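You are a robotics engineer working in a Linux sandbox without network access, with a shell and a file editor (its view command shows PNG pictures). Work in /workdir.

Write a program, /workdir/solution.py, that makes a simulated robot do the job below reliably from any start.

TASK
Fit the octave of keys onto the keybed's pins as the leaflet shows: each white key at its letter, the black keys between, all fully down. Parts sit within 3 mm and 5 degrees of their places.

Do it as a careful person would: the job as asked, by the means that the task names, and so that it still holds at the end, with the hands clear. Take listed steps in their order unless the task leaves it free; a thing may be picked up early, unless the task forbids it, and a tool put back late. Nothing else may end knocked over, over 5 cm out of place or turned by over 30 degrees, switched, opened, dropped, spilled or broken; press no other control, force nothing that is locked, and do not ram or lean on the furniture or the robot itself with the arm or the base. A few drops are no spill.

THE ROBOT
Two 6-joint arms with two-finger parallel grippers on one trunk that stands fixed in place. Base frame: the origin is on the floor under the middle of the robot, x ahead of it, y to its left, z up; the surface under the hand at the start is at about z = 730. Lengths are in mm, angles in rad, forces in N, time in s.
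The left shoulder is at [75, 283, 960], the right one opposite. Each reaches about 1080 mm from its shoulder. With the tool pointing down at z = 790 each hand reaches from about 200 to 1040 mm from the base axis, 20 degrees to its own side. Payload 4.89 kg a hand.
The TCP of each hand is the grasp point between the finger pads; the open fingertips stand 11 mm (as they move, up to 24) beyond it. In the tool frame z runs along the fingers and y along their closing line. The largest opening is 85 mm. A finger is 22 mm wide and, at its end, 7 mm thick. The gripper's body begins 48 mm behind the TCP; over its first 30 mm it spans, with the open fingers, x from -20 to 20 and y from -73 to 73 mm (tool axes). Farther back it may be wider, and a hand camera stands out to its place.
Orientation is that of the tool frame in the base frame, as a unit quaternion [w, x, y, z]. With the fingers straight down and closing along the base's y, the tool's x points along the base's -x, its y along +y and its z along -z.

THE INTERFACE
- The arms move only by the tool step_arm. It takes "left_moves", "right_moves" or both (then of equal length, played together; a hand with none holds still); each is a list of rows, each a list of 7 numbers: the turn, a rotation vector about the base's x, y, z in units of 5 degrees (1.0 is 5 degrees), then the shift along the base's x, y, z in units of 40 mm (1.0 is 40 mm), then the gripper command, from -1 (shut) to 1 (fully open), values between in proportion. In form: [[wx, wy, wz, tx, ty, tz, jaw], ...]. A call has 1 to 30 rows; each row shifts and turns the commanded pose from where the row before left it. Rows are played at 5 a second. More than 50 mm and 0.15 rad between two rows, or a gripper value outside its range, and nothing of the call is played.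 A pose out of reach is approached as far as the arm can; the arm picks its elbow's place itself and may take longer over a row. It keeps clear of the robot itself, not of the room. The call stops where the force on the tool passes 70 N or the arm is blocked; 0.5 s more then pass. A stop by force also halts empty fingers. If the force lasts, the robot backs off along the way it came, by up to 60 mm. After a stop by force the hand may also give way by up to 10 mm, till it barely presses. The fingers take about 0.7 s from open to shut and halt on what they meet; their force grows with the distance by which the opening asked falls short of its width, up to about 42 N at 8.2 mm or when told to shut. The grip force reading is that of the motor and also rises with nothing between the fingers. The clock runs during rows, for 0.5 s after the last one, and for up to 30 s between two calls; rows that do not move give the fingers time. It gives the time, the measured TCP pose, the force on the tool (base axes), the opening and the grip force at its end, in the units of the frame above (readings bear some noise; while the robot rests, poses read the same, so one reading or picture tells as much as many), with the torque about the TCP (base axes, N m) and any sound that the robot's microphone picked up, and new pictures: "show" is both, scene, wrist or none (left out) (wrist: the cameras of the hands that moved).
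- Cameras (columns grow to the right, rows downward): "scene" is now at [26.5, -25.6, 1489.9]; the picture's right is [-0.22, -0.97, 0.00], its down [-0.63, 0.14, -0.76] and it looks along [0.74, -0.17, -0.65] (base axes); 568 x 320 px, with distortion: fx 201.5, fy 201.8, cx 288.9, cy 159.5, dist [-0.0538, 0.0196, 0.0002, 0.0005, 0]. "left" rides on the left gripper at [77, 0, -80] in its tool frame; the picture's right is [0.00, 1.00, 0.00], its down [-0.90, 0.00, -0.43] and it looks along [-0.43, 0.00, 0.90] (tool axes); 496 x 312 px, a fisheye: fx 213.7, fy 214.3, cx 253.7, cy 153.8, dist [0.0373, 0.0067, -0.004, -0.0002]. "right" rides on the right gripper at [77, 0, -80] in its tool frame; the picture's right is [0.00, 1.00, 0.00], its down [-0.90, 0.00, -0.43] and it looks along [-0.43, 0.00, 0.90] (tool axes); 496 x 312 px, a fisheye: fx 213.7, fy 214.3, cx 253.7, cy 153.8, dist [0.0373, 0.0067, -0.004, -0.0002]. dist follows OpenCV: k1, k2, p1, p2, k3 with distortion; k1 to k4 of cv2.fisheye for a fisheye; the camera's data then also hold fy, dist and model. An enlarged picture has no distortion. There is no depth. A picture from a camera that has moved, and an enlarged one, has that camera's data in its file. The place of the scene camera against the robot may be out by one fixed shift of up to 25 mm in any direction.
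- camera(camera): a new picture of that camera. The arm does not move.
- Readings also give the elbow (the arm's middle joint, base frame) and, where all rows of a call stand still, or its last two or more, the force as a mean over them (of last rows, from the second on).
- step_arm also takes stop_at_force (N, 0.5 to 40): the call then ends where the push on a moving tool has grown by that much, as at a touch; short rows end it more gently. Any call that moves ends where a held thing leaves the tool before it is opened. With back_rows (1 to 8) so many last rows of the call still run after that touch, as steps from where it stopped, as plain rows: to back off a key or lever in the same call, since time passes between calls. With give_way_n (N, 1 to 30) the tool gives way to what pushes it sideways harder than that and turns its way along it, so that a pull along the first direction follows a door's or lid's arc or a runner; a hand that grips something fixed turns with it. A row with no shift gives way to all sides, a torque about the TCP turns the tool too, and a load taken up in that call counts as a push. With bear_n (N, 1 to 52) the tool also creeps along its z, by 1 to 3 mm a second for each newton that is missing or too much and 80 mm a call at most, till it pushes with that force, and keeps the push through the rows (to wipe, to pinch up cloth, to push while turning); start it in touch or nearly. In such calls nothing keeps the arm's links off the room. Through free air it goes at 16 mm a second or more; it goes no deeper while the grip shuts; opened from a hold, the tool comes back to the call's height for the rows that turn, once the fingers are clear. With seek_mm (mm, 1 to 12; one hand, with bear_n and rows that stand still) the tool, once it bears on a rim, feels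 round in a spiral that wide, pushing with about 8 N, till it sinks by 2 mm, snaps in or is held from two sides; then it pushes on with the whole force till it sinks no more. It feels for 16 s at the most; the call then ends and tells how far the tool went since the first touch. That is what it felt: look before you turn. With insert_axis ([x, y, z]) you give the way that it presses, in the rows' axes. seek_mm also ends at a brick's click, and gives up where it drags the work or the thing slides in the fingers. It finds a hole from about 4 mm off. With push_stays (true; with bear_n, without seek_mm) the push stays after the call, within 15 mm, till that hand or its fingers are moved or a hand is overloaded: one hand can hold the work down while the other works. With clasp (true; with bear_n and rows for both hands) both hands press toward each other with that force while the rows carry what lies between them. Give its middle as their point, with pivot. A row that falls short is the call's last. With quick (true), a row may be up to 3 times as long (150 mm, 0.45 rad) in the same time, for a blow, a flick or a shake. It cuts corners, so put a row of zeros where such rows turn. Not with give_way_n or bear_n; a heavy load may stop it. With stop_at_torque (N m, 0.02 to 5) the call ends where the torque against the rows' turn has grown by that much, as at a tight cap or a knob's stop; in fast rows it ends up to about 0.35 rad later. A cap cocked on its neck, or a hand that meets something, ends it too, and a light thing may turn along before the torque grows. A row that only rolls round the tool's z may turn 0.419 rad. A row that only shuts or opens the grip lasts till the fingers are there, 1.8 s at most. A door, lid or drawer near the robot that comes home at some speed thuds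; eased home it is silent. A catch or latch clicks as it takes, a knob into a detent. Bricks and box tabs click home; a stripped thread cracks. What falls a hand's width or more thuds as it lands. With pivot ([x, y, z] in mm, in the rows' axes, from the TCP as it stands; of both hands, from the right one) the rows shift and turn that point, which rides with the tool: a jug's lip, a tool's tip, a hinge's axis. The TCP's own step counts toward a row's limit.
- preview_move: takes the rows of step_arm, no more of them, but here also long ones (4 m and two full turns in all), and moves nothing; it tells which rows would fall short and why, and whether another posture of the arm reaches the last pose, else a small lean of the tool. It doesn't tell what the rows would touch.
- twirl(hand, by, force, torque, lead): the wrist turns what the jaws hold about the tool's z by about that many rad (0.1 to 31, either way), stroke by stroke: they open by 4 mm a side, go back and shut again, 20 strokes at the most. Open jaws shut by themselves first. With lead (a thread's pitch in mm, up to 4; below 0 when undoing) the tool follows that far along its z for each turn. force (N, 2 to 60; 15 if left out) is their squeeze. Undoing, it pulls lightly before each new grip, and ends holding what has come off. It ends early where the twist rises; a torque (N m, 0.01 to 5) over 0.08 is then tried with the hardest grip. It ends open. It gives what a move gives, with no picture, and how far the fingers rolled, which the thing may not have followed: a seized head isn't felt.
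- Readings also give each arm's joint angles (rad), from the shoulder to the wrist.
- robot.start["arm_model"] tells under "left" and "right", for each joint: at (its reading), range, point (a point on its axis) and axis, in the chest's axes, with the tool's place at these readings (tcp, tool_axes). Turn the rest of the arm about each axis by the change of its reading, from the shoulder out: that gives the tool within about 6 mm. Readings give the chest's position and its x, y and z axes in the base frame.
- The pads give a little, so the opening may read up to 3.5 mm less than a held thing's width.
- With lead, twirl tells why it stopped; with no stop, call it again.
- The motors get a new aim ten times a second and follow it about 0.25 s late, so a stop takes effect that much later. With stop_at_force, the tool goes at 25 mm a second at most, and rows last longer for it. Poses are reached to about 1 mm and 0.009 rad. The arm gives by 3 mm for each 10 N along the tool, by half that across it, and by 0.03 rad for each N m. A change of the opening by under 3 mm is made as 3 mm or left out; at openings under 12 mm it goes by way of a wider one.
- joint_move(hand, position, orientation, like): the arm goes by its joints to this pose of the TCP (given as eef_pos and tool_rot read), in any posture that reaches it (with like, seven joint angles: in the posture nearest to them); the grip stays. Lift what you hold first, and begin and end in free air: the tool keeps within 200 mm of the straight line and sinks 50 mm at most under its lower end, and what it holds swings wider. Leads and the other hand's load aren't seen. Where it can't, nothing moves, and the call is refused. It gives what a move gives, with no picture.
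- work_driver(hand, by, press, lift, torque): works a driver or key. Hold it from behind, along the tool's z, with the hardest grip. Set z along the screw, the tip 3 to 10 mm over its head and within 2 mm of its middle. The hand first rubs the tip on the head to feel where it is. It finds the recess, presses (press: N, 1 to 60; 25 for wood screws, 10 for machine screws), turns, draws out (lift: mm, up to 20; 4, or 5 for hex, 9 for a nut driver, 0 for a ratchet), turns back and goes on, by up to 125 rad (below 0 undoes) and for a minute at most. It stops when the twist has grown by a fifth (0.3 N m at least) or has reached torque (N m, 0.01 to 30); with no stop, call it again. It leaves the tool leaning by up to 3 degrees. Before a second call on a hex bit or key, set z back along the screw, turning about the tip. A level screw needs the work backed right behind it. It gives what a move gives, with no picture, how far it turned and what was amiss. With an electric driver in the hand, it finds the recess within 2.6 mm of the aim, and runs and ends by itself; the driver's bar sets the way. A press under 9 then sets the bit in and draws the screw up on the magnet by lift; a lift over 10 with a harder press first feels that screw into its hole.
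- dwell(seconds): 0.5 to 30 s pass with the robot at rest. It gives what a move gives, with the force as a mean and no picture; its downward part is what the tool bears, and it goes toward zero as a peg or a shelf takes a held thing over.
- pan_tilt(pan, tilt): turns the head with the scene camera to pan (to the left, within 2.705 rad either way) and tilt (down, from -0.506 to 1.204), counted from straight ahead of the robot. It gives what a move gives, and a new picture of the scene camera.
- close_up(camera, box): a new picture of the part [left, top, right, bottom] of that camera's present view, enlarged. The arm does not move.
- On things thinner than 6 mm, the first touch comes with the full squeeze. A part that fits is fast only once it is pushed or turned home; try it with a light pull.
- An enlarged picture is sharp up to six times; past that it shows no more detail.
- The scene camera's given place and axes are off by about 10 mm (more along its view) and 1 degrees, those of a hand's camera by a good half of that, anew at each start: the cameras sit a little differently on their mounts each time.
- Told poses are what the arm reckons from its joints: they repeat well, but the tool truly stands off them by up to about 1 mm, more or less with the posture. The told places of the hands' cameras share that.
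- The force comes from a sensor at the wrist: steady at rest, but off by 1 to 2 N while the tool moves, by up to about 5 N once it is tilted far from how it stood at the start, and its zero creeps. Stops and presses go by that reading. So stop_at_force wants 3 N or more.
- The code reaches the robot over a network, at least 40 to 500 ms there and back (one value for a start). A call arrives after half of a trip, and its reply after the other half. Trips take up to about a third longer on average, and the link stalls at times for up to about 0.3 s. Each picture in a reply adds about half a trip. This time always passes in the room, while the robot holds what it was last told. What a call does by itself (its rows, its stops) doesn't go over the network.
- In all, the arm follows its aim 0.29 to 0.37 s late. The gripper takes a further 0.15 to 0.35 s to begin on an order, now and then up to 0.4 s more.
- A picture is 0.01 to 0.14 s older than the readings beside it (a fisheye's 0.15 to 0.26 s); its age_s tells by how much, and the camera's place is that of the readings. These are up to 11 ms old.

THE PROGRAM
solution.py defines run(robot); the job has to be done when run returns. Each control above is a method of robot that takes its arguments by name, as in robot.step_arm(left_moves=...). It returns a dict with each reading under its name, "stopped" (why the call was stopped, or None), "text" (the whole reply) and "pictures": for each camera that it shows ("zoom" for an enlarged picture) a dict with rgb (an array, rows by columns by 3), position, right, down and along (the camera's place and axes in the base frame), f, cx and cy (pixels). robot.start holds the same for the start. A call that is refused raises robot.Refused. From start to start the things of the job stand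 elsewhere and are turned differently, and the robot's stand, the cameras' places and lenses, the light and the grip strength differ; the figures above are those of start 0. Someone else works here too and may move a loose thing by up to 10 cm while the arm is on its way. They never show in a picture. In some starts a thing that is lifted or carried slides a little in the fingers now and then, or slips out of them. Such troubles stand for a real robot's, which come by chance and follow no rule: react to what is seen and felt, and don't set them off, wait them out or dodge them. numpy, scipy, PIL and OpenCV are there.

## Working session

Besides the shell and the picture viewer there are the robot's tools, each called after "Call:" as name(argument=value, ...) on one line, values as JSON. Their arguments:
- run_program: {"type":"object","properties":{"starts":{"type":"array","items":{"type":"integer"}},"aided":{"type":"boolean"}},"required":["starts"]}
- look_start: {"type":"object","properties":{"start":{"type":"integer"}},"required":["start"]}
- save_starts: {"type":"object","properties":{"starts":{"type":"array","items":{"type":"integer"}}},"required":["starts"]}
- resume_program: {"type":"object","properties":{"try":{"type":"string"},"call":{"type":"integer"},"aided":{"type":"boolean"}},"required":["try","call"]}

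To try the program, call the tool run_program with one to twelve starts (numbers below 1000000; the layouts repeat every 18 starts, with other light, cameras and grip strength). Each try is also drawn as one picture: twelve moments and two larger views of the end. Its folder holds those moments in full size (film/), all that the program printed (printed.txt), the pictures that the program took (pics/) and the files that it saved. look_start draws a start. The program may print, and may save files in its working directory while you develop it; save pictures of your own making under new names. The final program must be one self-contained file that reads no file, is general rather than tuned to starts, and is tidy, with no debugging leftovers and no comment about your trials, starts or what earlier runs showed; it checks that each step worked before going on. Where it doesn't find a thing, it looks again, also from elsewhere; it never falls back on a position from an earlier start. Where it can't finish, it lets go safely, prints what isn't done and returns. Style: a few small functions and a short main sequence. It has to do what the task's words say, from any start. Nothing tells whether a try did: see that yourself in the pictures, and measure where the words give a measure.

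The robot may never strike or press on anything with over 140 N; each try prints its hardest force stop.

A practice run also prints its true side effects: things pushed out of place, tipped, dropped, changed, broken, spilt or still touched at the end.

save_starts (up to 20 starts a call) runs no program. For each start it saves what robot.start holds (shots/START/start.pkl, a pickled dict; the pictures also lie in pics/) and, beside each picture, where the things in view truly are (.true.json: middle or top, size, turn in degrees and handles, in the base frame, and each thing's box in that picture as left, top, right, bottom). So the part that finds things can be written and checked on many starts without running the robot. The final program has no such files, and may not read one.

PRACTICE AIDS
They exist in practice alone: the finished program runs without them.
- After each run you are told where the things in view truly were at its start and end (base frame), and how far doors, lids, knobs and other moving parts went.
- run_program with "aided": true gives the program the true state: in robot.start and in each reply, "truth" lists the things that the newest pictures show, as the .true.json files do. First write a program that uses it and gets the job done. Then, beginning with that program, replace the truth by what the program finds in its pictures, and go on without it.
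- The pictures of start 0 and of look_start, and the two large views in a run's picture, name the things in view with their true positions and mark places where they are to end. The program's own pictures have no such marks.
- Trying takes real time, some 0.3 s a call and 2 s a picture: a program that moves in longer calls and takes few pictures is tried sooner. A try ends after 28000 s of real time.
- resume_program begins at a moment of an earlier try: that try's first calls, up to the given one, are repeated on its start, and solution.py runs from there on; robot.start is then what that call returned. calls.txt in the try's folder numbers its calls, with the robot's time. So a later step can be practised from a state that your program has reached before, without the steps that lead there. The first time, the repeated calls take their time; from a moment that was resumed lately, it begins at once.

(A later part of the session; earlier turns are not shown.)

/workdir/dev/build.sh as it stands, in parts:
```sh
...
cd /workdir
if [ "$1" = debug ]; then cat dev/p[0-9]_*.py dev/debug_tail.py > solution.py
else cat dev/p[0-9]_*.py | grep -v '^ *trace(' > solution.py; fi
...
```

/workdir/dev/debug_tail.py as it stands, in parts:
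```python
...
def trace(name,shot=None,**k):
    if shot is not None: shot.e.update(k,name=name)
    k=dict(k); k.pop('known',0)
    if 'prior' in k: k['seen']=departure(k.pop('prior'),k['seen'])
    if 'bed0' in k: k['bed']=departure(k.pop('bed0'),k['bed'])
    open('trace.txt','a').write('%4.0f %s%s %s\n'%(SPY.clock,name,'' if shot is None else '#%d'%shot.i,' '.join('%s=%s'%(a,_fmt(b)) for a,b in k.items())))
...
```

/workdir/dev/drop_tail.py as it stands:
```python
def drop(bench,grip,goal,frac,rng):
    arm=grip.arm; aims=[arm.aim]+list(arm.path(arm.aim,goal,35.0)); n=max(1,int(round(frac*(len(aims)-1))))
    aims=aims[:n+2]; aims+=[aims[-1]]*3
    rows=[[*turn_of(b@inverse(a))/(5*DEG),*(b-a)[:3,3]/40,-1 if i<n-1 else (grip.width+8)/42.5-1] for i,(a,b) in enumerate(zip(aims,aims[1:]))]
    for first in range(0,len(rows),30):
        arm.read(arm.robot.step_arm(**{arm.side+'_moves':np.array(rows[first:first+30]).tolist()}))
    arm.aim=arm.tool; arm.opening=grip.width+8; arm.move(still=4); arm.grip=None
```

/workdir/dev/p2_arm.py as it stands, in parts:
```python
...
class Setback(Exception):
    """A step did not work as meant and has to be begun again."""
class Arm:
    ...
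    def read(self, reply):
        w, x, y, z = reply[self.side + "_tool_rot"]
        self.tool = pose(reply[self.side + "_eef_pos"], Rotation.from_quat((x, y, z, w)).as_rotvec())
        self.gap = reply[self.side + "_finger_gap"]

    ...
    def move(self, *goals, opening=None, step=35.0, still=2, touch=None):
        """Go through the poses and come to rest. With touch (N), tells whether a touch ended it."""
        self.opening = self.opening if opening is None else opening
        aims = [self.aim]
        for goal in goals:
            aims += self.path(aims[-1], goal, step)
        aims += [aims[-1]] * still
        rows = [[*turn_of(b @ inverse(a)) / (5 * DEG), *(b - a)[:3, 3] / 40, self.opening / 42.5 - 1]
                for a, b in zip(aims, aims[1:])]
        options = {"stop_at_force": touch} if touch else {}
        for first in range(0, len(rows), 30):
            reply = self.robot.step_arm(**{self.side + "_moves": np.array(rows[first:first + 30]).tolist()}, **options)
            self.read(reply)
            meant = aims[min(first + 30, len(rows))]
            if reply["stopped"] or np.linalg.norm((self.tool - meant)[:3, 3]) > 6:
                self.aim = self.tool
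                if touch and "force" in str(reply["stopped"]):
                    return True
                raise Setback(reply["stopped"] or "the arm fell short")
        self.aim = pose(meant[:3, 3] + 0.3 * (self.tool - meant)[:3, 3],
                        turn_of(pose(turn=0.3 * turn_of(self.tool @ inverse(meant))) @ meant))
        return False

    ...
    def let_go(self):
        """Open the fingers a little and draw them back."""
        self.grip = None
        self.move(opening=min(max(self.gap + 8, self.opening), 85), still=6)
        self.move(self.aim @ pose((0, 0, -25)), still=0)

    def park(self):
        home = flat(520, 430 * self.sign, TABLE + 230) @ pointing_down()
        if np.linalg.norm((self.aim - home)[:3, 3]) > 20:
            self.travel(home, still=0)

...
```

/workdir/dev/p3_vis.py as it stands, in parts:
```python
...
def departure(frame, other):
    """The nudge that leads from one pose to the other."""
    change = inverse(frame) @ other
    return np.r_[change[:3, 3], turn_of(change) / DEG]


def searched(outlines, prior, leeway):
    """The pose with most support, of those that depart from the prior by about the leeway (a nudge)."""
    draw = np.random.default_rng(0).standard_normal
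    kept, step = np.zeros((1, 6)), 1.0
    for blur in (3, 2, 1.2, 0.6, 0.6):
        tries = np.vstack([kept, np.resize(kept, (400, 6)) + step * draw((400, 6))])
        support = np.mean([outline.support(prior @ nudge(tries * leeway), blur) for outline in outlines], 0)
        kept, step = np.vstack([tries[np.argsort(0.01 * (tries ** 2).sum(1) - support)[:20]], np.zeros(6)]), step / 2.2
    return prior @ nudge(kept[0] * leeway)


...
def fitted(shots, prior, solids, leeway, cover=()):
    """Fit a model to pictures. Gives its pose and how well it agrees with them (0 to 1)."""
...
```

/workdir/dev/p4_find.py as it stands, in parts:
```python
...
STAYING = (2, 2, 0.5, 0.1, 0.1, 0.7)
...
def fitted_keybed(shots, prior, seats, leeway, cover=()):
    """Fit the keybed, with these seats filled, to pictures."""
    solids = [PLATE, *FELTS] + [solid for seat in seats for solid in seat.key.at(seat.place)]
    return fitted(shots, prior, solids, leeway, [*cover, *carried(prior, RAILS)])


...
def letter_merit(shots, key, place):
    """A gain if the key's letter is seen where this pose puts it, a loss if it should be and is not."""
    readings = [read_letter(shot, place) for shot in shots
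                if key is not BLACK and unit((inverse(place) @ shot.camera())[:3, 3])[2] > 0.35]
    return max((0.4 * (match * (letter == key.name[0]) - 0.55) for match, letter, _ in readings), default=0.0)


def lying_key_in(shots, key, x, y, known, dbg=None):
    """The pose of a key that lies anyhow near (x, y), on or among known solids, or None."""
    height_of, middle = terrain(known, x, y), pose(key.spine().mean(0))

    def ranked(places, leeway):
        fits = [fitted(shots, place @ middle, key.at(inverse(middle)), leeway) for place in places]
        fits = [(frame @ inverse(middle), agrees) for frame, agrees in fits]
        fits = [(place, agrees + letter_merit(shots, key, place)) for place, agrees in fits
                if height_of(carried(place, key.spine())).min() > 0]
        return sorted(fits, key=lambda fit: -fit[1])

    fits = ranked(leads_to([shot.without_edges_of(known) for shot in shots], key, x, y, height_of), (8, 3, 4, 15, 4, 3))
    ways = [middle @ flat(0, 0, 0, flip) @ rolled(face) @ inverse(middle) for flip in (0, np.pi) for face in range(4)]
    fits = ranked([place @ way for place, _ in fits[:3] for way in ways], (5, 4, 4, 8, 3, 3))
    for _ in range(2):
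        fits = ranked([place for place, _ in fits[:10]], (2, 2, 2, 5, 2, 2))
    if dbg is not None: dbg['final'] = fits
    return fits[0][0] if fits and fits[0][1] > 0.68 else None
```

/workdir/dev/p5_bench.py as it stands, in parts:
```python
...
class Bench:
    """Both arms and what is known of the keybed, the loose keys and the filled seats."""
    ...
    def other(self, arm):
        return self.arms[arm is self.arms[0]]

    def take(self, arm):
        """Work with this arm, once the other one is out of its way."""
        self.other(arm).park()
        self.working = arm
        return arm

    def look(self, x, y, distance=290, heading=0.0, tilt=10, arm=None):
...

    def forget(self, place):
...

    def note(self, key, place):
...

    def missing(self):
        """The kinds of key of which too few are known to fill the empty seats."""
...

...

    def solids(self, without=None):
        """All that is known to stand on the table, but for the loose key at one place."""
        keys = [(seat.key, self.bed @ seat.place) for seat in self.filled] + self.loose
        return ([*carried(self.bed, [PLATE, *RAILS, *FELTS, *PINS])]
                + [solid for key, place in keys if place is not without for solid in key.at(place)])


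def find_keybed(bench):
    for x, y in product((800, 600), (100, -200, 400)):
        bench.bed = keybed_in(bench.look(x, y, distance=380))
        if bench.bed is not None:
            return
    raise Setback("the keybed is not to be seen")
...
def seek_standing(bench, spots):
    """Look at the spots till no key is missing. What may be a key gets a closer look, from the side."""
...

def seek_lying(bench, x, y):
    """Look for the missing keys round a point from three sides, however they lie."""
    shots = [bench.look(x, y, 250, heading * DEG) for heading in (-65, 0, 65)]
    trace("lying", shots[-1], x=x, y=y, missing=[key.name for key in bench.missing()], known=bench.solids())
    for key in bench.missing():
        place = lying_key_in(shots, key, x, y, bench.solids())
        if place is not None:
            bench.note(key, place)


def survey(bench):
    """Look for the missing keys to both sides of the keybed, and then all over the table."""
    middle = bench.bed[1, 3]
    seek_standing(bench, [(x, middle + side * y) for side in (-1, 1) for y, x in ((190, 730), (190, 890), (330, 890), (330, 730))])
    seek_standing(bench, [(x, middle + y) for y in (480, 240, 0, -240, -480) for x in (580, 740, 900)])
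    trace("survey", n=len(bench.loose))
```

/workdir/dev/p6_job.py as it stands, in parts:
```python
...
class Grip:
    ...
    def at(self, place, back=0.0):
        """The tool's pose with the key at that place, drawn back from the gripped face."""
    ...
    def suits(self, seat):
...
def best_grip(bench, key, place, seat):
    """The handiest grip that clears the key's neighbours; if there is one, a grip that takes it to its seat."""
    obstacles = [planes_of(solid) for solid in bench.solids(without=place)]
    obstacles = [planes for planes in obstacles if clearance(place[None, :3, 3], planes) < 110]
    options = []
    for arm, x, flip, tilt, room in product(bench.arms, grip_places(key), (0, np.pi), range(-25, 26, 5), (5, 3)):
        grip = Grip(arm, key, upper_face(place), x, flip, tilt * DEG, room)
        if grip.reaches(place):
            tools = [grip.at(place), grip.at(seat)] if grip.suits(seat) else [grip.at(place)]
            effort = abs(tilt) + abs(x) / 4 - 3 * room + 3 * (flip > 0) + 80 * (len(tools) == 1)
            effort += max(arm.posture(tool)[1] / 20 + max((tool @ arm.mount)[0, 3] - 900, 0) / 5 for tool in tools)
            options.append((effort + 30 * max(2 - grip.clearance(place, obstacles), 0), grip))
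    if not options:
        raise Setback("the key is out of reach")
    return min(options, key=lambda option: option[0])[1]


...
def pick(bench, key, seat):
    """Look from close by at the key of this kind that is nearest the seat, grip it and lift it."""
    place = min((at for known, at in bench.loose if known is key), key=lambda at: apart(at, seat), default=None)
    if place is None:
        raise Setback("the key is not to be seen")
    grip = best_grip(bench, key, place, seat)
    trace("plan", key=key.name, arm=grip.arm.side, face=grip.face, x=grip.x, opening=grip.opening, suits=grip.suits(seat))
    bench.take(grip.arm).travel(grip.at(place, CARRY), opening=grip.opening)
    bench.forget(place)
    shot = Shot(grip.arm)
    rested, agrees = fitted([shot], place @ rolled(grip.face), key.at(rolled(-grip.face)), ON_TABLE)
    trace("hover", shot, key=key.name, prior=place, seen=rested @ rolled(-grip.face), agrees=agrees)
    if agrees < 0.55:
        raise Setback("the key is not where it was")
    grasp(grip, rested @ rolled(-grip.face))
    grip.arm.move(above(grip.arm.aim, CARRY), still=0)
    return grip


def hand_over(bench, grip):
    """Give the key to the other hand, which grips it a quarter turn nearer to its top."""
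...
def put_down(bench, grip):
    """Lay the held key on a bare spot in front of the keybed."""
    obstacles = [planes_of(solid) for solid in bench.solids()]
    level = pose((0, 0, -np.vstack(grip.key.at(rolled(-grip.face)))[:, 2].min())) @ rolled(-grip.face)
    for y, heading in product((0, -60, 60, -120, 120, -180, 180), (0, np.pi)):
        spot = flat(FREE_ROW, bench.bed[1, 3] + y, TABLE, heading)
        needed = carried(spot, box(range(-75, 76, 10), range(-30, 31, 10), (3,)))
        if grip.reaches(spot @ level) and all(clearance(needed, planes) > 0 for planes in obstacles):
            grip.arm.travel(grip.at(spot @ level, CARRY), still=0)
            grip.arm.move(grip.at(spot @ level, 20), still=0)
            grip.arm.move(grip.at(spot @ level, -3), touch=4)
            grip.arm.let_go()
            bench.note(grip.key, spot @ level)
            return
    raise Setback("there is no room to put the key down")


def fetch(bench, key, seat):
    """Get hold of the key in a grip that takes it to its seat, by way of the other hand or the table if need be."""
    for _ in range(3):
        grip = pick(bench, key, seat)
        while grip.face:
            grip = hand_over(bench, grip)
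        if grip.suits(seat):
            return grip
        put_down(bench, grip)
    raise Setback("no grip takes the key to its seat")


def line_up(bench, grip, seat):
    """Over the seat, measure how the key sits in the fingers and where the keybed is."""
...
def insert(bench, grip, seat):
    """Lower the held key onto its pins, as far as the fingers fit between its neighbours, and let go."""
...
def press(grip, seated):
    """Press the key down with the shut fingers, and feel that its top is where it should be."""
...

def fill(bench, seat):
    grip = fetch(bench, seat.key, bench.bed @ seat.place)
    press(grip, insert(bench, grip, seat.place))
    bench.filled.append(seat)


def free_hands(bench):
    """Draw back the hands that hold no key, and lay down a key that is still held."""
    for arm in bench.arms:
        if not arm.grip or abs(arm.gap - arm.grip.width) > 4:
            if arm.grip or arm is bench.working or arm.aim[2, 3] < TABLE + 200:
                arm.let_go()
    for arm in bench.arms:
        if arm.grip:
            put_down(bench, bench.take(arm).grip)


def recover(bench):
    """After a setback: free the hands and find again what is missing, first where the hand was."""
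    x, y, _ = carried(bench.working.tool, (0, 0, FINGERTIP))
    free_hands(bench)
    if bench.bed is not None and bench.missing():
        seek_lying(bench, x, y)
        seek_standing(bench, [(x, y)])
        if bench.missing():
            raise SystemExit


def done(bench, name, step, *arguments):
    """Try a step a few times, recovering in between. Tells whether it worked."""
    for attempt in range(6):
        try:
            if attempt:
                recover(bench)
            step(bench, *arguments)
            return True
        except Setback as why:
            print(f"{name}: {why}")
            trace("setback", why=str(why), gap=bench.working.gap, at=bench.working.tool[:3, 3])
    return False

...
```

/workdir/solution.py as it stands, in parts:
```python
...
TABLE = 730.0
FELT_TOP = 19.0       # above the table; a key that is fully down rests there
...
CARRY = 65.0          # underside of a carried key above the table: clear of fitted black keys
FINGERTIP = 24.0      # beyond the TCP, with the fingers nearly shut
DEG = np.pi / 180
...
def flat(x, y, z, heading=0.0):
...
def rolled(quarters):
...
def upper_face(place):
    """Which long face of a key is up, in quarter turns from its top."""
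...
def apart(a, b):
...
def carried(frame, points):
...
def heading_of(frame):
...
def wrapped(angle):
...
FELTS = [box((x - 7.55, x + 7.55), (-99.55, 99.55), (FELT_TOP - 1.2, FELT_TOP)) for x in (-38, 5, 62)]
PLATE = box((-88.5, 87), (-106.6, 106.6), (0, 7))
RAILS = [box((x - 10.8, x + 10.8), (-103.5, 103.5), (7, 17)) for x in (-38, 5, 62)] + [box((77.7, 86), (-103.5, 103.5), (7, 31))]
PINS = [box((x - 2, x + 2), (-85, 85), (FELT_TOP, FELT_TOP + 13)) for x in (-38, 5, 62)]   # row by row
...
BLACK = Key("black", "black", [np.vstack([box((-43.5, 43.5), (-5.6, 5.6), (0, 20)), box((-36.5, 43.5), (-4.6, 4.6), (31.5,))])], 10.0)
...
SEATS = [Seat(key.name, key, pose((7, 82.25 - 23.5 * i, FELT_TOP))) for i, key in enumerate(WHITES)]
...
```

```bash
cd /workdir; export OMP_NUM_THREADS=1; python3 - <<'E'
p='dev/p2_arm.py'; s=open(p).read()
s=s.replace('''            if reply["stopped"] or np.linalg.norm((self.tool - meant)[:3, 3]) > 6:
                self.aim = self.tool
                if touch and "force" in str(reply["stopped"]):
                    return True
                raise Setback(reply["stopped"] or "the arm fell short")
''','''            if reply["stopped"]:
                self.aim = self.tool
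                if touch and "force" in reply["stopped"]:
                    return True
                raise Setback(reply["stopped"])
            if np.linalg.norm((self.tool - meant)[:3, 3]) > 6:
                self.aim = meant if np.linalg.norm(reply[self.side + "_ft_force"]) > 8 else self.tool
                raise Setback("the arm fell short")
''')
open(p,'w').write(s)

p='dev/p4_find.py'; s=open(p).read()
s=s.replace('''known, dbg=None):
    """The pose of a key that lies anyhow near (x, y), on or among known solids, or None."""''','''known):
    """The likeliest pose of a key that lies anyhow near (x, y), on or among known solids, and its merit."""''')
s=s.replace('''    if dbg is not None: dbg['final'] = fits
    return fits[0][0] if fits and fits[0][1] > 0.68 else None
''','''    return fits[0] if fits else (None, 0.0)


def in_place(shots, bed, seat, seats):
    """Whether pictures of the keybed show the right key in this seat, the right way round."""
    key, seated = seat.key, bed @ seat.place
    cover = [solid for other in seats if other is not seat for solid in other.key.at(bed @ other.place)]
    (place, agrees), (_, reversed_agrees) = (fitted(shots, seated @ flat(0, 0, 0, flip), key.solids, STAYING, cover) for flip in (0, np.pi))
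    trace("check", seat=seat.name, off=departure(seated, place), agrees=agrees, rev=reversed_agrees, letter=letter_merit(shots, key, seated))
    return close_to(seated, place) and agrees > 0.5 and (agrees > reversed_agrees if key is BLACK else letter_merit(shots, key, seated) > 0)
''')
open(p,'w').write(s)
p='dev/p3_vis.py'; s=open(p).read()
s=s.replace('''def searched(''','''def close_to(frame, other):
    return (abs(departure(frame, other)) < 2).all()


def searched(''')
open(p,'w').write(s)

p='dev/p5_bench.py'; s=open(p).read()
s=s.replace('''    def solids(self, without=None):
        """All that is known to stand on the table, but for the loose key at one place."""
        keys = [(seat.key, self.bed @ seat.place) for seat in self.filled] + self.loose
        return ([*carried(self.bed, [PLATE, *RAILS, *FELTS, *PINS])]
                + [solid for key, place in keys if place is not without for solid in key.at(place)])
''','''    def solids(self, without=None):
        """All that is known to stand on the table, but for the pins and the loose key at one place."""
        keys = [(seat.key, self.bed @ seat.place) for seat in self.filled] + self.loose
        return [*carried(self.bed, [PLATE, *RAILS, *FELTS])] + [solid for key, at in keys if at is not without for solid in key.at(at)]

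    def nearest(self, key, goal):
        """The place of the loose key of this kind that is nearest to the goal."""
        places = [at for known, at in self.loose if known is key]
        if not places:
            raise Setback("the key is not to be seen")
        return min(places, key=lambda at: apart(at, goal))
''')
a=s.index('def seek_lying'); b=s.index('def survey')
s=s[:a]+'''def seek_lying(bench, key, x, y):
    """Look from three sides for a key that lies anyhow near a point; if in doubt, again from closer by."""
    for distance, headings, enough in ((260, (-65, 0, 65), 0.82), (200, (80, 25, -30, -80), 0.62)):
        shots = [bench.look(x, y, distance, heading * DEG, arm=bench.arms[int(y < 0)]) for heading in headings]
        place, merit = lying_key_in(shots, key, x, y, bench.solids())
        trace("lying", shots[-1], x=x, y=y, key=key.name, known=bench.solids(), n=len(shots), merit=merit, place=place)
        if merit > enough:
            return bench.note(key, place)
        if merit < 0.5:
            break
        x, y = place[:2, 3]


'''+s[b:]
s=s.replace('''def survey(bench):
    """Look for the missing keys to both sides of the keybed, and then all over the table."""
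''','''def survey(bench):
    """Look for missing keys that stand: to both sides of the keybed, and then all over the table."""
''')
open(p,'w').write(s)

p='dev/p6_job.py'; s=open(p).read()
s=s.replace("for solid in bench.solids(without=place)]","for solid in [*bench.solids(without=place), *carried(bench.bed, PINS)]]")
s=s.replace('''    place = min((at for known, at in bench.loose if known is key), key=lambda at: apart(at, seat), default=None)
    if place is None:
        raise Setback("the key is not to be seen")
''','''    place = bench.nearest(key, seat)
''')
s=s.replace('''            grip.arm.let_go()
            bench.note(grip.key, spot @ level)
            return
''','''            return grip.arm.let_go()
''')
s=s.replace('''        while grip.face:
            grip = hand_over(bench, grip)
        if grip.suits(seat):
            return grip
        put_down(bench, grip)
''','''        if grip.suits(seat):
            return grip
        while grip.face:
            grip = hand_over(bench, grip)
        put_down(bench, grip)
        seek_lying(bench, key, *grip.arm.tool[:2, 3])
''')
a=s.index('def fill(')
s=s[:a]+'''def fill(bench, seat):
    seated = bench.bed @ seat.place
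    if not close_to(seated, bench.nearest(seat.key, seated)):
        grip = fetch(bench, seat.key, seated)
        press(grip, insert(bench, grip, seat.place))
    bench.forget(seated)
    bench.filled.append(seat)


def inspect(bench):
    """Look at the finished octave from two sides. A seat that doesn't look right counts as empty again."""
    x, y = bench.bed[:2, 3]
    shots = [bench.look(x, y, 200, wrapped(2 * (heading_of(bench.bed) + turn * DEG)) / 2) for turn in (-45, 45)]
    bed, _ = fitted_keybed(shots, bench.bed, SEATS, STAYING)
    trace("end", shots[-1], bed0=bench.bed, bed=bed)
    bench.filled = [seat for seat in SEATS if in_place(shots, bed, seat, SEATS)]
    if len(bench.filled) < len(SEATS):
        raise Setback("a key does not sit as it should")


def free_hands(bench):
    """Draw back the hands that hold no key, and lay down a key that is still held."""
    for arm in bench.arms:
        if not arm.grip or abs(arm.gap - arm.grip.width) > 4:
            if arm.grip or arm is bench.working or arm.aim[2, 3] < TABLE + 200:
                arm.let_go()
    for arm in bench.arms:
        if arm.grip:
            put_down(bench, bench.take(arm).grip)


def recover(bench):
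    """After a setback: free the hands and find again what is missing, first where the hand was."""
    free_hands(bench)
    x, y, _ = carried(bench.working.tool, (0, 0, FINGERTIP))
    for key in bench.missing() if bench.bed is not None else ():
        seek_lying(bench, key, x, y)
    if bench.missing():
        seek_standing(bench, [(x, y)])
    if bench.missing():
        raise SystemExit


def done(bench, name, step, *arguments):
    """Try a step a few times, recovering in between. Tells whether it worked."""
    for attempt in range(7):
        try:
            if attempt:
                recover(bench)
            step(bench, *arguments)
            return True
        except Setback as why:
            print(f"{name}: {why}")
            trace("setback", why=str(why), gap=bench.working.gap, at=bench.working.tool[:3, 3])
    return False


def run(robot):
    bench = Bench(robot)
    if done(bench, "finding the parts", prepare):
        if all(done(bench, seat.name, fill, seat) for seat in SEATS):
            try:
                inspect(bench)
            except Setback as why:
                print(why)
    for arm in bench.arms:
        arm.park()
'''
open(p,'w').write(s)
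p='dev/debug_tail.py'; s=open(p).read()
s=s.replace("k.pop('known',0)\n","k.pop('known',0)\n    if k.get('place') is not None: P=k['place']; k['place']=np.r_[P[:3,3],heading_of(P@rolled(upper_face(P)))/DEG,upper_face(P),np.degrees(np.arccos((P@rolled(upper_face(P)))[2,2]))]\n")
open(p,'w').write(s)
E
cat > dev/drill_tail.py <<'E'

_line_up=line_up; _dropped=set(); _rng=None
def line_up(bench,grip,seat):
    global _rng
    if _rng is None: _rng=np.random.default_rng(int(bench.bed[0,3]*1000))
    n=len(bench.filled)
    if n not in _dropped:
        _dropped.add(n)
        if _rng.random()<P_DROP:
            drop(bench,grip,grip.at(bench.bed@seat,CARRY-FELT_TOP),_rng.uniform(0,1),_rng); raise Setback('(drill drop)')
    return _line_up(bench,grip,seat)
_print=print
def print(*a,**k):
    if 'drill' not in str(a): _print(*a,**k)
E
dev/build.sh debug; cat dev/drop_tail.py dev/drill_tail.py >> solution.py; echo "P_DROP=0.6" >> solution.py
```

```text
1050 solution.py
```

Call:
run_program(starts=[11,12], aided=true)

```text
start 11: the program ran to its end; ended at 860 s after 340 calls; force stops 0; side effects: none; picture: runs/014_start11/film.png
truly, at the start (base frame, mm): keybed middle [786.0, 90.0, 746.0], turned 170.0 degrees; low c piano key middle [763.0, -138.0, 740.0], turned -92.0 degrees; white d piano key middle [743.0, 340.0, 740.0], turned -89.0 degrees; white e piano key middle [761.0, 232.0, 740.0], turned -88.0 degrees; white f piano key middle [736.0, -267.0, 740.0], turned 75.0 degrees; white g piano key middle [666.0, 398.0, 740.0], turned -97.0 degrees; white a piano key middle [750.0, -180.0, 740.0], turned -90.0 degrees; white b piano key middle [748.0, -69.0, 740.0], turned 79.0 degrees; high c piano key middle [719.0, 289.0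, 740.0], turned -91.0 degrees; black piano key middle [982.0, 346.0, 746.0], turned -113.0 degrees; black piano key middle [897.0, 291.0, 746.0], turned -75.0 degrees; black piano key middle [919.0, 233.0, 746.0], turned -97.0 degrees; black piano key middle [883.0, -64.0, 746.0], turned -112.0 degrees; black piano key middle [925.0, -128.0, 746.0], turned -113.0 degrees; envelope module middle [758.0, 475.0, 753.0], turned -89.0 degrees; green patchbay lead middle [532.0, -410.0, 733.0]
truly, at the end (base frame, mm): keybed middle [786.0, 90.0, 746.0], turned 170.0 degrees; low c piano key middle [866.0, 68.0, 759.0], turned 170.0 degrees; white d piano key middle [843.0, 73.0, 759.0], turned 170.0 degrees; white e piano key middle [820.0, 77.0, 759.0], turned 170.0 degrees; white f piano key middle [796.0, 81.0, 759.0], turned 170.0 degrees; white g piano key middle [774.0, 85.0, 759.0], turned 170.0 degrees; white a piano key middle [743.0, 74.0, 770.0], turned 180.0 degrees; white b piano key middle [748.0, -69.0, 740.0], turned 79.0 degrees; high c piano key middle [719.0, 289.0, 740.0], turned -91.0 degrees; black piano key middle [982.0, 346.0, 746.0], turned -113.0 degrees; black piano key middle [897.0, 291.0, 746.0], turned -75.0 degrees; black piano key middle [919.0, 233.0, 746.0], turned -97.0 degrees; black piano key middle [883.0, -63.0, 746.0], turned -112.0 degrees; black piano key middle [925.0, -128.0, 746.0], turned -113.0 degrees; green patchbay lead middle [532.0, -410.0, 733.0]; red patchbay lead middle [524.0, -490.0, 733.0]
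C: the key or the keybed is not as expected
C: the key or the keybed is not as expected
C: the key or the keybed is not as expected
A: the fingers met something
A: the fingers met something
A: the fingers met something
A: the fingers met something
A: the fingers met something
A: the fingers met something

start 12: the program ran to its end; ended at 564 s after 139 calls; force stops 0; side effects: none; picture: runs/014_start12/film.png
truly, at the start (base frame, mm): keybed middle [813.0, 173.0, 746.0], turned 84.0 degrees; low c piano key middle [743.0, -52.0, 740.0], turned -91.0 degrees; white d piano key middle [744.0, 420.0, 740.0], turned -91.0 degrees; white e piano key middle [753.0, 327.0, 740.0], turned -95.0 degrees; white f piano key middle [859.0, -172.0, 740.0], turned -116.0 degrees; white g piano key middle [835.0, 504.0, 740.0], turned -91.0 degrees; white a piano key middle [794.0, -96.0, 740.0], turned -87.0 degrees; white b piano key middle [748.0, 10.0, 740.0], turned -92.0 degrees; high c piano key middle [775.0, 376.0, 740.0], turned -92.0 degrees; black piano key middle [887.0, 440.0, 746.0], turned -109.0 degrees; black piano key middle [906.0, 377.0, 746.0], turned -87.0 degrees; black piano key middle [894.0, 318.0, 746.0], turned -96.0 degrees; black piano key middle [882.0, 15.0, 746.0], turned -84.0 degrees; black piano key middle [968.0, -65.0, 746.0], turned -76.0 degrees; green jack plug middle [654.0, -290.0, 737.0], turned -90.0 degrees; envelope module middle [758.0, 575.0, 753.0], turned -89.0 degrees
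truly, at the end (base frame, mm): keybed middle [813.0, 173.0, 746.0], turned 84.0 degrees; low c piano key middle [743.0, -52.0, 740.0], turned -91.0 degrees; white d piano key middle [744.0, 420.0, 740.0], turned -91.0 degrees; white e piano key middle [753.0, 327.0, 740.0], turned -95.0 degrees; white f piano key middle [859.0, -172.0, 740.0], turned -116.0 degrees; white g piano key middle [835.0, 504.0, 740.0], turned -91.0 degrees; white a piano key middle [794.0, -96.0, 740.0], turned -87.0 degrees; white b piano key middle [748.0, 10.0, 740.0], turned -92.0 degrees; high c piano key middle [775.0, 376.0, 740.0], turned -92.0 degrees; black piano key middle [887.0, 440.0, 746.0], turned -109.0 degrees; black piano key middle [906.0, 377.0, 746.0], turned -87.0 degrees; black piano key middle [894.0, 318.0, 746.0], turned -96.0 degrees; black piano key middle [882.0, 15.0, 746.0], turned -84.0 degrees; black piano key middle [968.0, -65.0, 746.0], turned -76.0 degrees; red patchbay lead middle [524.0, -390.0, 733.0]; white patchbay lead middle [532.0, -470.0, 733.0]
finding the parts: the views of the keybed disagree
gave up
```

```bash
cd /workdir; ls; ls dev runs; wc -l dev/p[0-9]_*.py
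```

```text
dev
pics
runs
shots
solution.py
start0
dev:
ba.pkl
ba.py
base.py
build.sh
collect2_tail.py
collect_tail.py
debug_tail.py
drill_tail.py
drop_tail.py
he.py
keys0.py
keys1.py
letters.pkl
lying.py
mont.py
off.py
old
ortho0.py
p1_geo.py
p2_arm.py
p3_vis.py
p4_find.py
p5_bench.py
p6_job.py
pins.py
reach.py
sfm.pkl
sfm.py
t1.py
t10.py
t11.py
t12.py
t13.py
t14.py
t15.py
t16.py
t17.py
t18.py
t2.py
t20.py
t21.py
t3.py
t4.py
t5.py
t6.py
t7.py
t8.py
t9.py
truth.py
v1.py
v2.py

runs:
002_start0
003_start0
004_start0
005_start0
006_start0
007_start0
008_start19
008_start20
008_start21
008_start22
008_start24
008_start25
008_start26
008_start29
008_start30
008_start31
008_start34
008_start35
009_start0
010_start0
010_start1
010_start2
010_start3
010_start4
010_start5
011_start6
012_start10
012_start7
012_start8
012_start9
013_start8
014_start11
014_start12
  119 dev/p1_geo.py
  106 dev/p2_arm.py
  250 dev/p3_vis.py
  153 dev/p4_find.py
  128 dev/p5_bench.py
  260 dev/p6_job.py
 1016 total
```

```bash
cd /workdir; cat dev/p0_*.py dev/p1_geo.py dev/p2_arm.py 2>/dev/null
```

```text
"""Fit an octave of piano keys onto the keybed's pins, in the leaflet's order.

Lengths are in mm and poses are 4 x 4 matrices. The frames of the keybed and of a key have their
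origin in the middle of the underside, x toward the back (the tails) and y toward the bass.
"""
from copy import copy
from dataclasses import dataclass
from itertools import combinations, product

import cv2
import numpy as np
from scipy.ndimage import gaussian_filter, gaussian_filter1d, map_coordinates, maximum_filter
from scipy.spatial import ConvexHull
from scipy.spatial.transform import Rotation

TABLE = 730.0
FELT_TOP = 19.0       # above the table; a key that is fully down rests there
WHITE_HEIGHT = 20.0
CARRY = 65.0          # underside of a carried key above the table: clear of fitted black keys
FINGERTIP = 24.0      # beyond the TCP, with the fingers nearly shut
DEG = np.pi / 180


# ---------------------------------------------------------------- poses and shapes

def pose(shift=(0, 0, 0), turn=(0, 0, 0)):
    matrix = np.eye(4)
    matrix[:3, :3], matrix[:3, 3] = Rotation.from_rotvec(turn).as_matrix(), shift
    return matrix


def flat(x, y, z, heading=0.0):
    return pose((x, y, z), (0, 0, heading))


def pointing_down(tilt=0.0):
    """Tool axes with the camera toward -x and the fingers leaning toward +x by tilt."""
    return pose(turn=(0, np.pi - tilt, 0))


def above(frame, height):
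    return pose((0, 0, height)) @ frame


def rolled(quarters):
    return pose(turn=(quarters * np.pi / 2, 0, 0))


def upper_face(place):
    """Which long face of a key is up, in quarter turns from its top."""
    return max(range(4), key=lambda face: (place @ rolled(face))[2, 2])


def apart(a, b):
    return np.linalg.norm((a - b)[:2, 3])


def carried(frame, points):
    return np.asarray(points) @ frame[:3, :3].T + frame[:3, 3]


def turn_of(frame):
    return Rotation.from_matrix(frame[:3, :3]).as_rotvec()


def heading_of(frame):
    return np.arctan2(-frame[0, 1], frame[1, 1])


def wrapped(angle):
    return (angle + np.pi) % (2 * np.pi) - np.pi


def box(xs, ys, zs):
    return np.array(list(product(xs, ys, zs)), float)


inverse = np.linalg.inv
NOMINAL_MOUNT = pose((77.2, 0, -80), (0, 0, np.pi / 2)) @ pose(turn=(-25.5 * DEG, 0, 0))   # hand camera in the tool frame
FELTS = [box((x - 7.55, x + 7.55), (-99.55, 99.55), (FELT_TOP - 1.2, FELT_TOP)) for x in (-38, 5, 62)]
PLATE = box((-88.5, 87), (-106.6, 106.6), (0, 7))
RAILS = [box((x - 10.8, x + 10.8), (-103.5, 103.5), (7, 17)) for x in (-38, 5, 62)] + [box((77.7, 86), (-103.5, 103.5), (7, 31))]
PINS = [box((x - 2, x + 2), (-85, 85), (FELT_TOP, FELT_TOP + 13)) for x in (-38, 5, 62)]   # row by row


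@dataclass(eq=False)
class Key:
    """A kind of key: its convex solids, and how far the fingertips go under its top to grip it."""
    name: str
    colour: str
    solids: list
    grip_depth: float

    def at(self, place):
        return [carried(place, solid) for solid in self.solids]

    def spine(self):
        """Points along the middle of the key."""
        length, _, height = np.vstack(self.solids).max(0)
        return np.linspace((-0.9 * length, 0, height / 2), (0.9 * length, 0, height / 2), 9)


WHITES = [Key(name, "white", [box((-70, -20), (-11.15, 11.15), (0, 20)), box((-21, 70), tail, (0, 20))], 7.5)
          for name, tail in (("C", (-2.4, 11.15)), ("D", (-7.35, 7.35)), ("E", (-11.15, 2.4)), ("F", (-2.4, 11.15)),
                             ("G", (-4.9, 7.35)), ("A", (-7.35, 4.9)), ("B", (-11.15, 2.4)), ("C (high)", (-11.15, 11.15)))]
BLACK = Key("black", "black", [np.vstack([box((-43.5, 43.5), (-5.6, 5.6), (0, 20)), box((-36.5, 43.5), (-4.6, 4.6), (31.5,))])], 10.0)


@dataclass(eq=False)
class Seat:
    """A key's place, as a pose in the keybed's frame."""
    name: str
    key: Key
    place: np.ndarray


# The leaflet's order: the white keys from the bass up, then the two and the three black keys.
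SEATS = [Seat(key.name, key, pose((7, 82.25 - 23.5 * i, FELT_TOP))) for i, key in enumerate(WHITES)]
SEATS += [Seat(note + " sharp", BLACK, pose((33.5, y, FELT_TOP))) for note, y in zip("CDFGA", (72.95, 44.55, 2.55, -23.5, -49.55))]


# ---------------------------------------------------------------- arms

class Setback(Exception):
    """A step did not work as meant and has to be begun again."""


class Arm:
    """One arm. It keeps track of its commanded pose (aim), since rows are steps from that."""

    def __init__(self, robot, side):
        self.robot, self.side = robot, side
        self.sign = 1 if side == "left" else -1
        self.base = np.array([60.0, 420.0 * self.sign, 960.0])
        self.mount = NOMINAL_MOUNT
        self.opening, self.grip = 85.0, None
        self.read(robot.start)
        self.aim = self.tool

    def read(self, reply):
        w, x, y, z = reply[self.side + "_tool_rot"]
        self.tool = pose(reply[self.side + "_eef_pos"], Rotation.from_quat((x, y, z, w)).as_rotvec())
        self.gap = reply[self.side + "_finger_gap"]

    def posture(self, tool):
        """The arm's heading, the span from shoulder to wrist and the last joint's angle at a pose."""
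        wrist = carried(tool, (0, 0, -242)) - self.base
        heading = np.arctan2(wrist[1], wrist[0]) + self.sign * np.arcsin(134 / np.hypot(*wrist[:2]))
        across = np.array([-np.sin(heading), np.cos(heading), 0])
        link = np.cross(tool[:3, 2], across)
        link /= np.linalg.norm(link)
        roll = np.arctan2(link @ tool[:3, 1], -link @ tool[:3, 0])
        return heading, np.linalg.norm(np.cross(wrist - 100 * link, across)), -roll

    def reaches(self, tool, spare=1.0):
        _, span, roll = self.posture(tool)
        return span < 812 - 12 * spare and abs(roll) < 3.03 - 0.08 * spare

    def pulled_in(self, tool):
        """The pose, drawn level toward the shoulder as far as it takes to reach it."""
        inward = (self.base - tool[:3, 3]) * (1, 1, 0)
        while self.posture(tool)[1] > 812:
            tool = pose(inward / np.linalg.norm(inward)) @ tool
        return tool

    def path(self, start, goal, step):
        """Poses along a straight line, turning the way round that the last joint allows."""
        turns = [self.posture(tool)[0] + self.posture(tool)[2] for tool in (start, goal)]
        swing = turns[1] - turns[0]
        rest = turn_of(pose(turn=(0, 0, -swing)) @ goal @ inverse(start))
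        shift = goal[:3, 3] - start[:3, 3]
        count = int(max(np.linalg.norm(shift) / step, (abs(swing) + np.linalg.norm(rest)) / 0.13)) + 1
        for part in np.arange(1, count + 1) / count:
            tool = pose(turn=(0, 0, swing * part)) @ pose(turn=rest * part) @ start
            tool[:3, 3] = start[:3, 3] + shift * part
            yield self.pulled_in(tool)

    def move(self, *goals, opening=None, step=35.0, still=2, touch=None):
        """Go through the poses and come to rest. With touch (N), tells whether a touch ended it."""
        self.opening = self.opening if opening is None else opening
        aims = [self.aim]
        for goal in goals:
            aims += self.path(aims[-1], goal, step)
        aims += [aims[-1]] * still
        rows = [[*turn_of(b @ inverse(a)) / (5 * DEG), *(b - a)[:3, 3] / 40, self.opening / 42.5 - 1]
                for a, b in zip(aims, aims[1:])]
        options = {"stop_at_force": touch} if touch else {}
        for first in range(0, len(rows), 30):
            reply = self.robot.step_arm(**{self.side + "_moves": np.array(rows[first:first + 30]).tolist()}, **options)
            self.read(reply)
            meant = aims[min(first + 30, len(rows))]
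            if reply["stopped"]:
                self.aim = self.tool
                if touch and "force" in reply["stopped"]:
                    return True
                raise Setback(reply["stopped"])
            if np.linalg.norm((self.tool - meant)[:3, 3]) > 6:
                self.aim = meant if np.linalg.norm(reply[self.side + "_ft_force"]) > 8 else self.tool
                raise Setback("the arm fell short")
        self.aim = pose(meant[:3, 3] + 0.3 * (self.tool - meant)[:3, 3],
                        turn_of(pose(turn=0.3 * turn_of(self.tool @ inverse(meant))) @ meant))
        return False

    def travel(self, goal, **options):
        """Go to a pose at a height that clears the work, rising first if need be."""
        rise = TABLE + CARRY + FINGERTIP - self.aim[2, 3]
        self.move(*([above(self.aim, rise)] if rise > 1 else []), goal, **options)

    def let_go(self):
        """Open the fingers a little and draw them back."""
        self.grip = None
        self.move(opening=min(max(self.gap + 8, self.opening), 85), still=6)
        self.move(self.aim @ pose((0, 0, -25)), still=0)

    def park(self):
        home = flat(520, 430 * self.sign, TABLE + 230) @ pointing_down()
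        if np.linalg.norm((self.aim - home)[:3, 3]) > 20:
            self.travel(home, still=0)

    def fingers(self):
        """Convex solids round the two fingers and the gripper's body, in the base frame."""
        half, tip = self.gap / 2, FINGERTIP - 13 * (self.gap / 85) ** 3
        solids = [np.vstack([box((-12, 12), (side * half, side * (half + 9)), (tip - 38, tip + 1)),
                             box((-20, 20), (side * min(half, 20), side * 73), (-48,))]) for side in (-1, 1)]
        return [carried(self.tool, solid) for solid in solids + [box((-20, 20), (-73, 73), (-48, -70))]]
```

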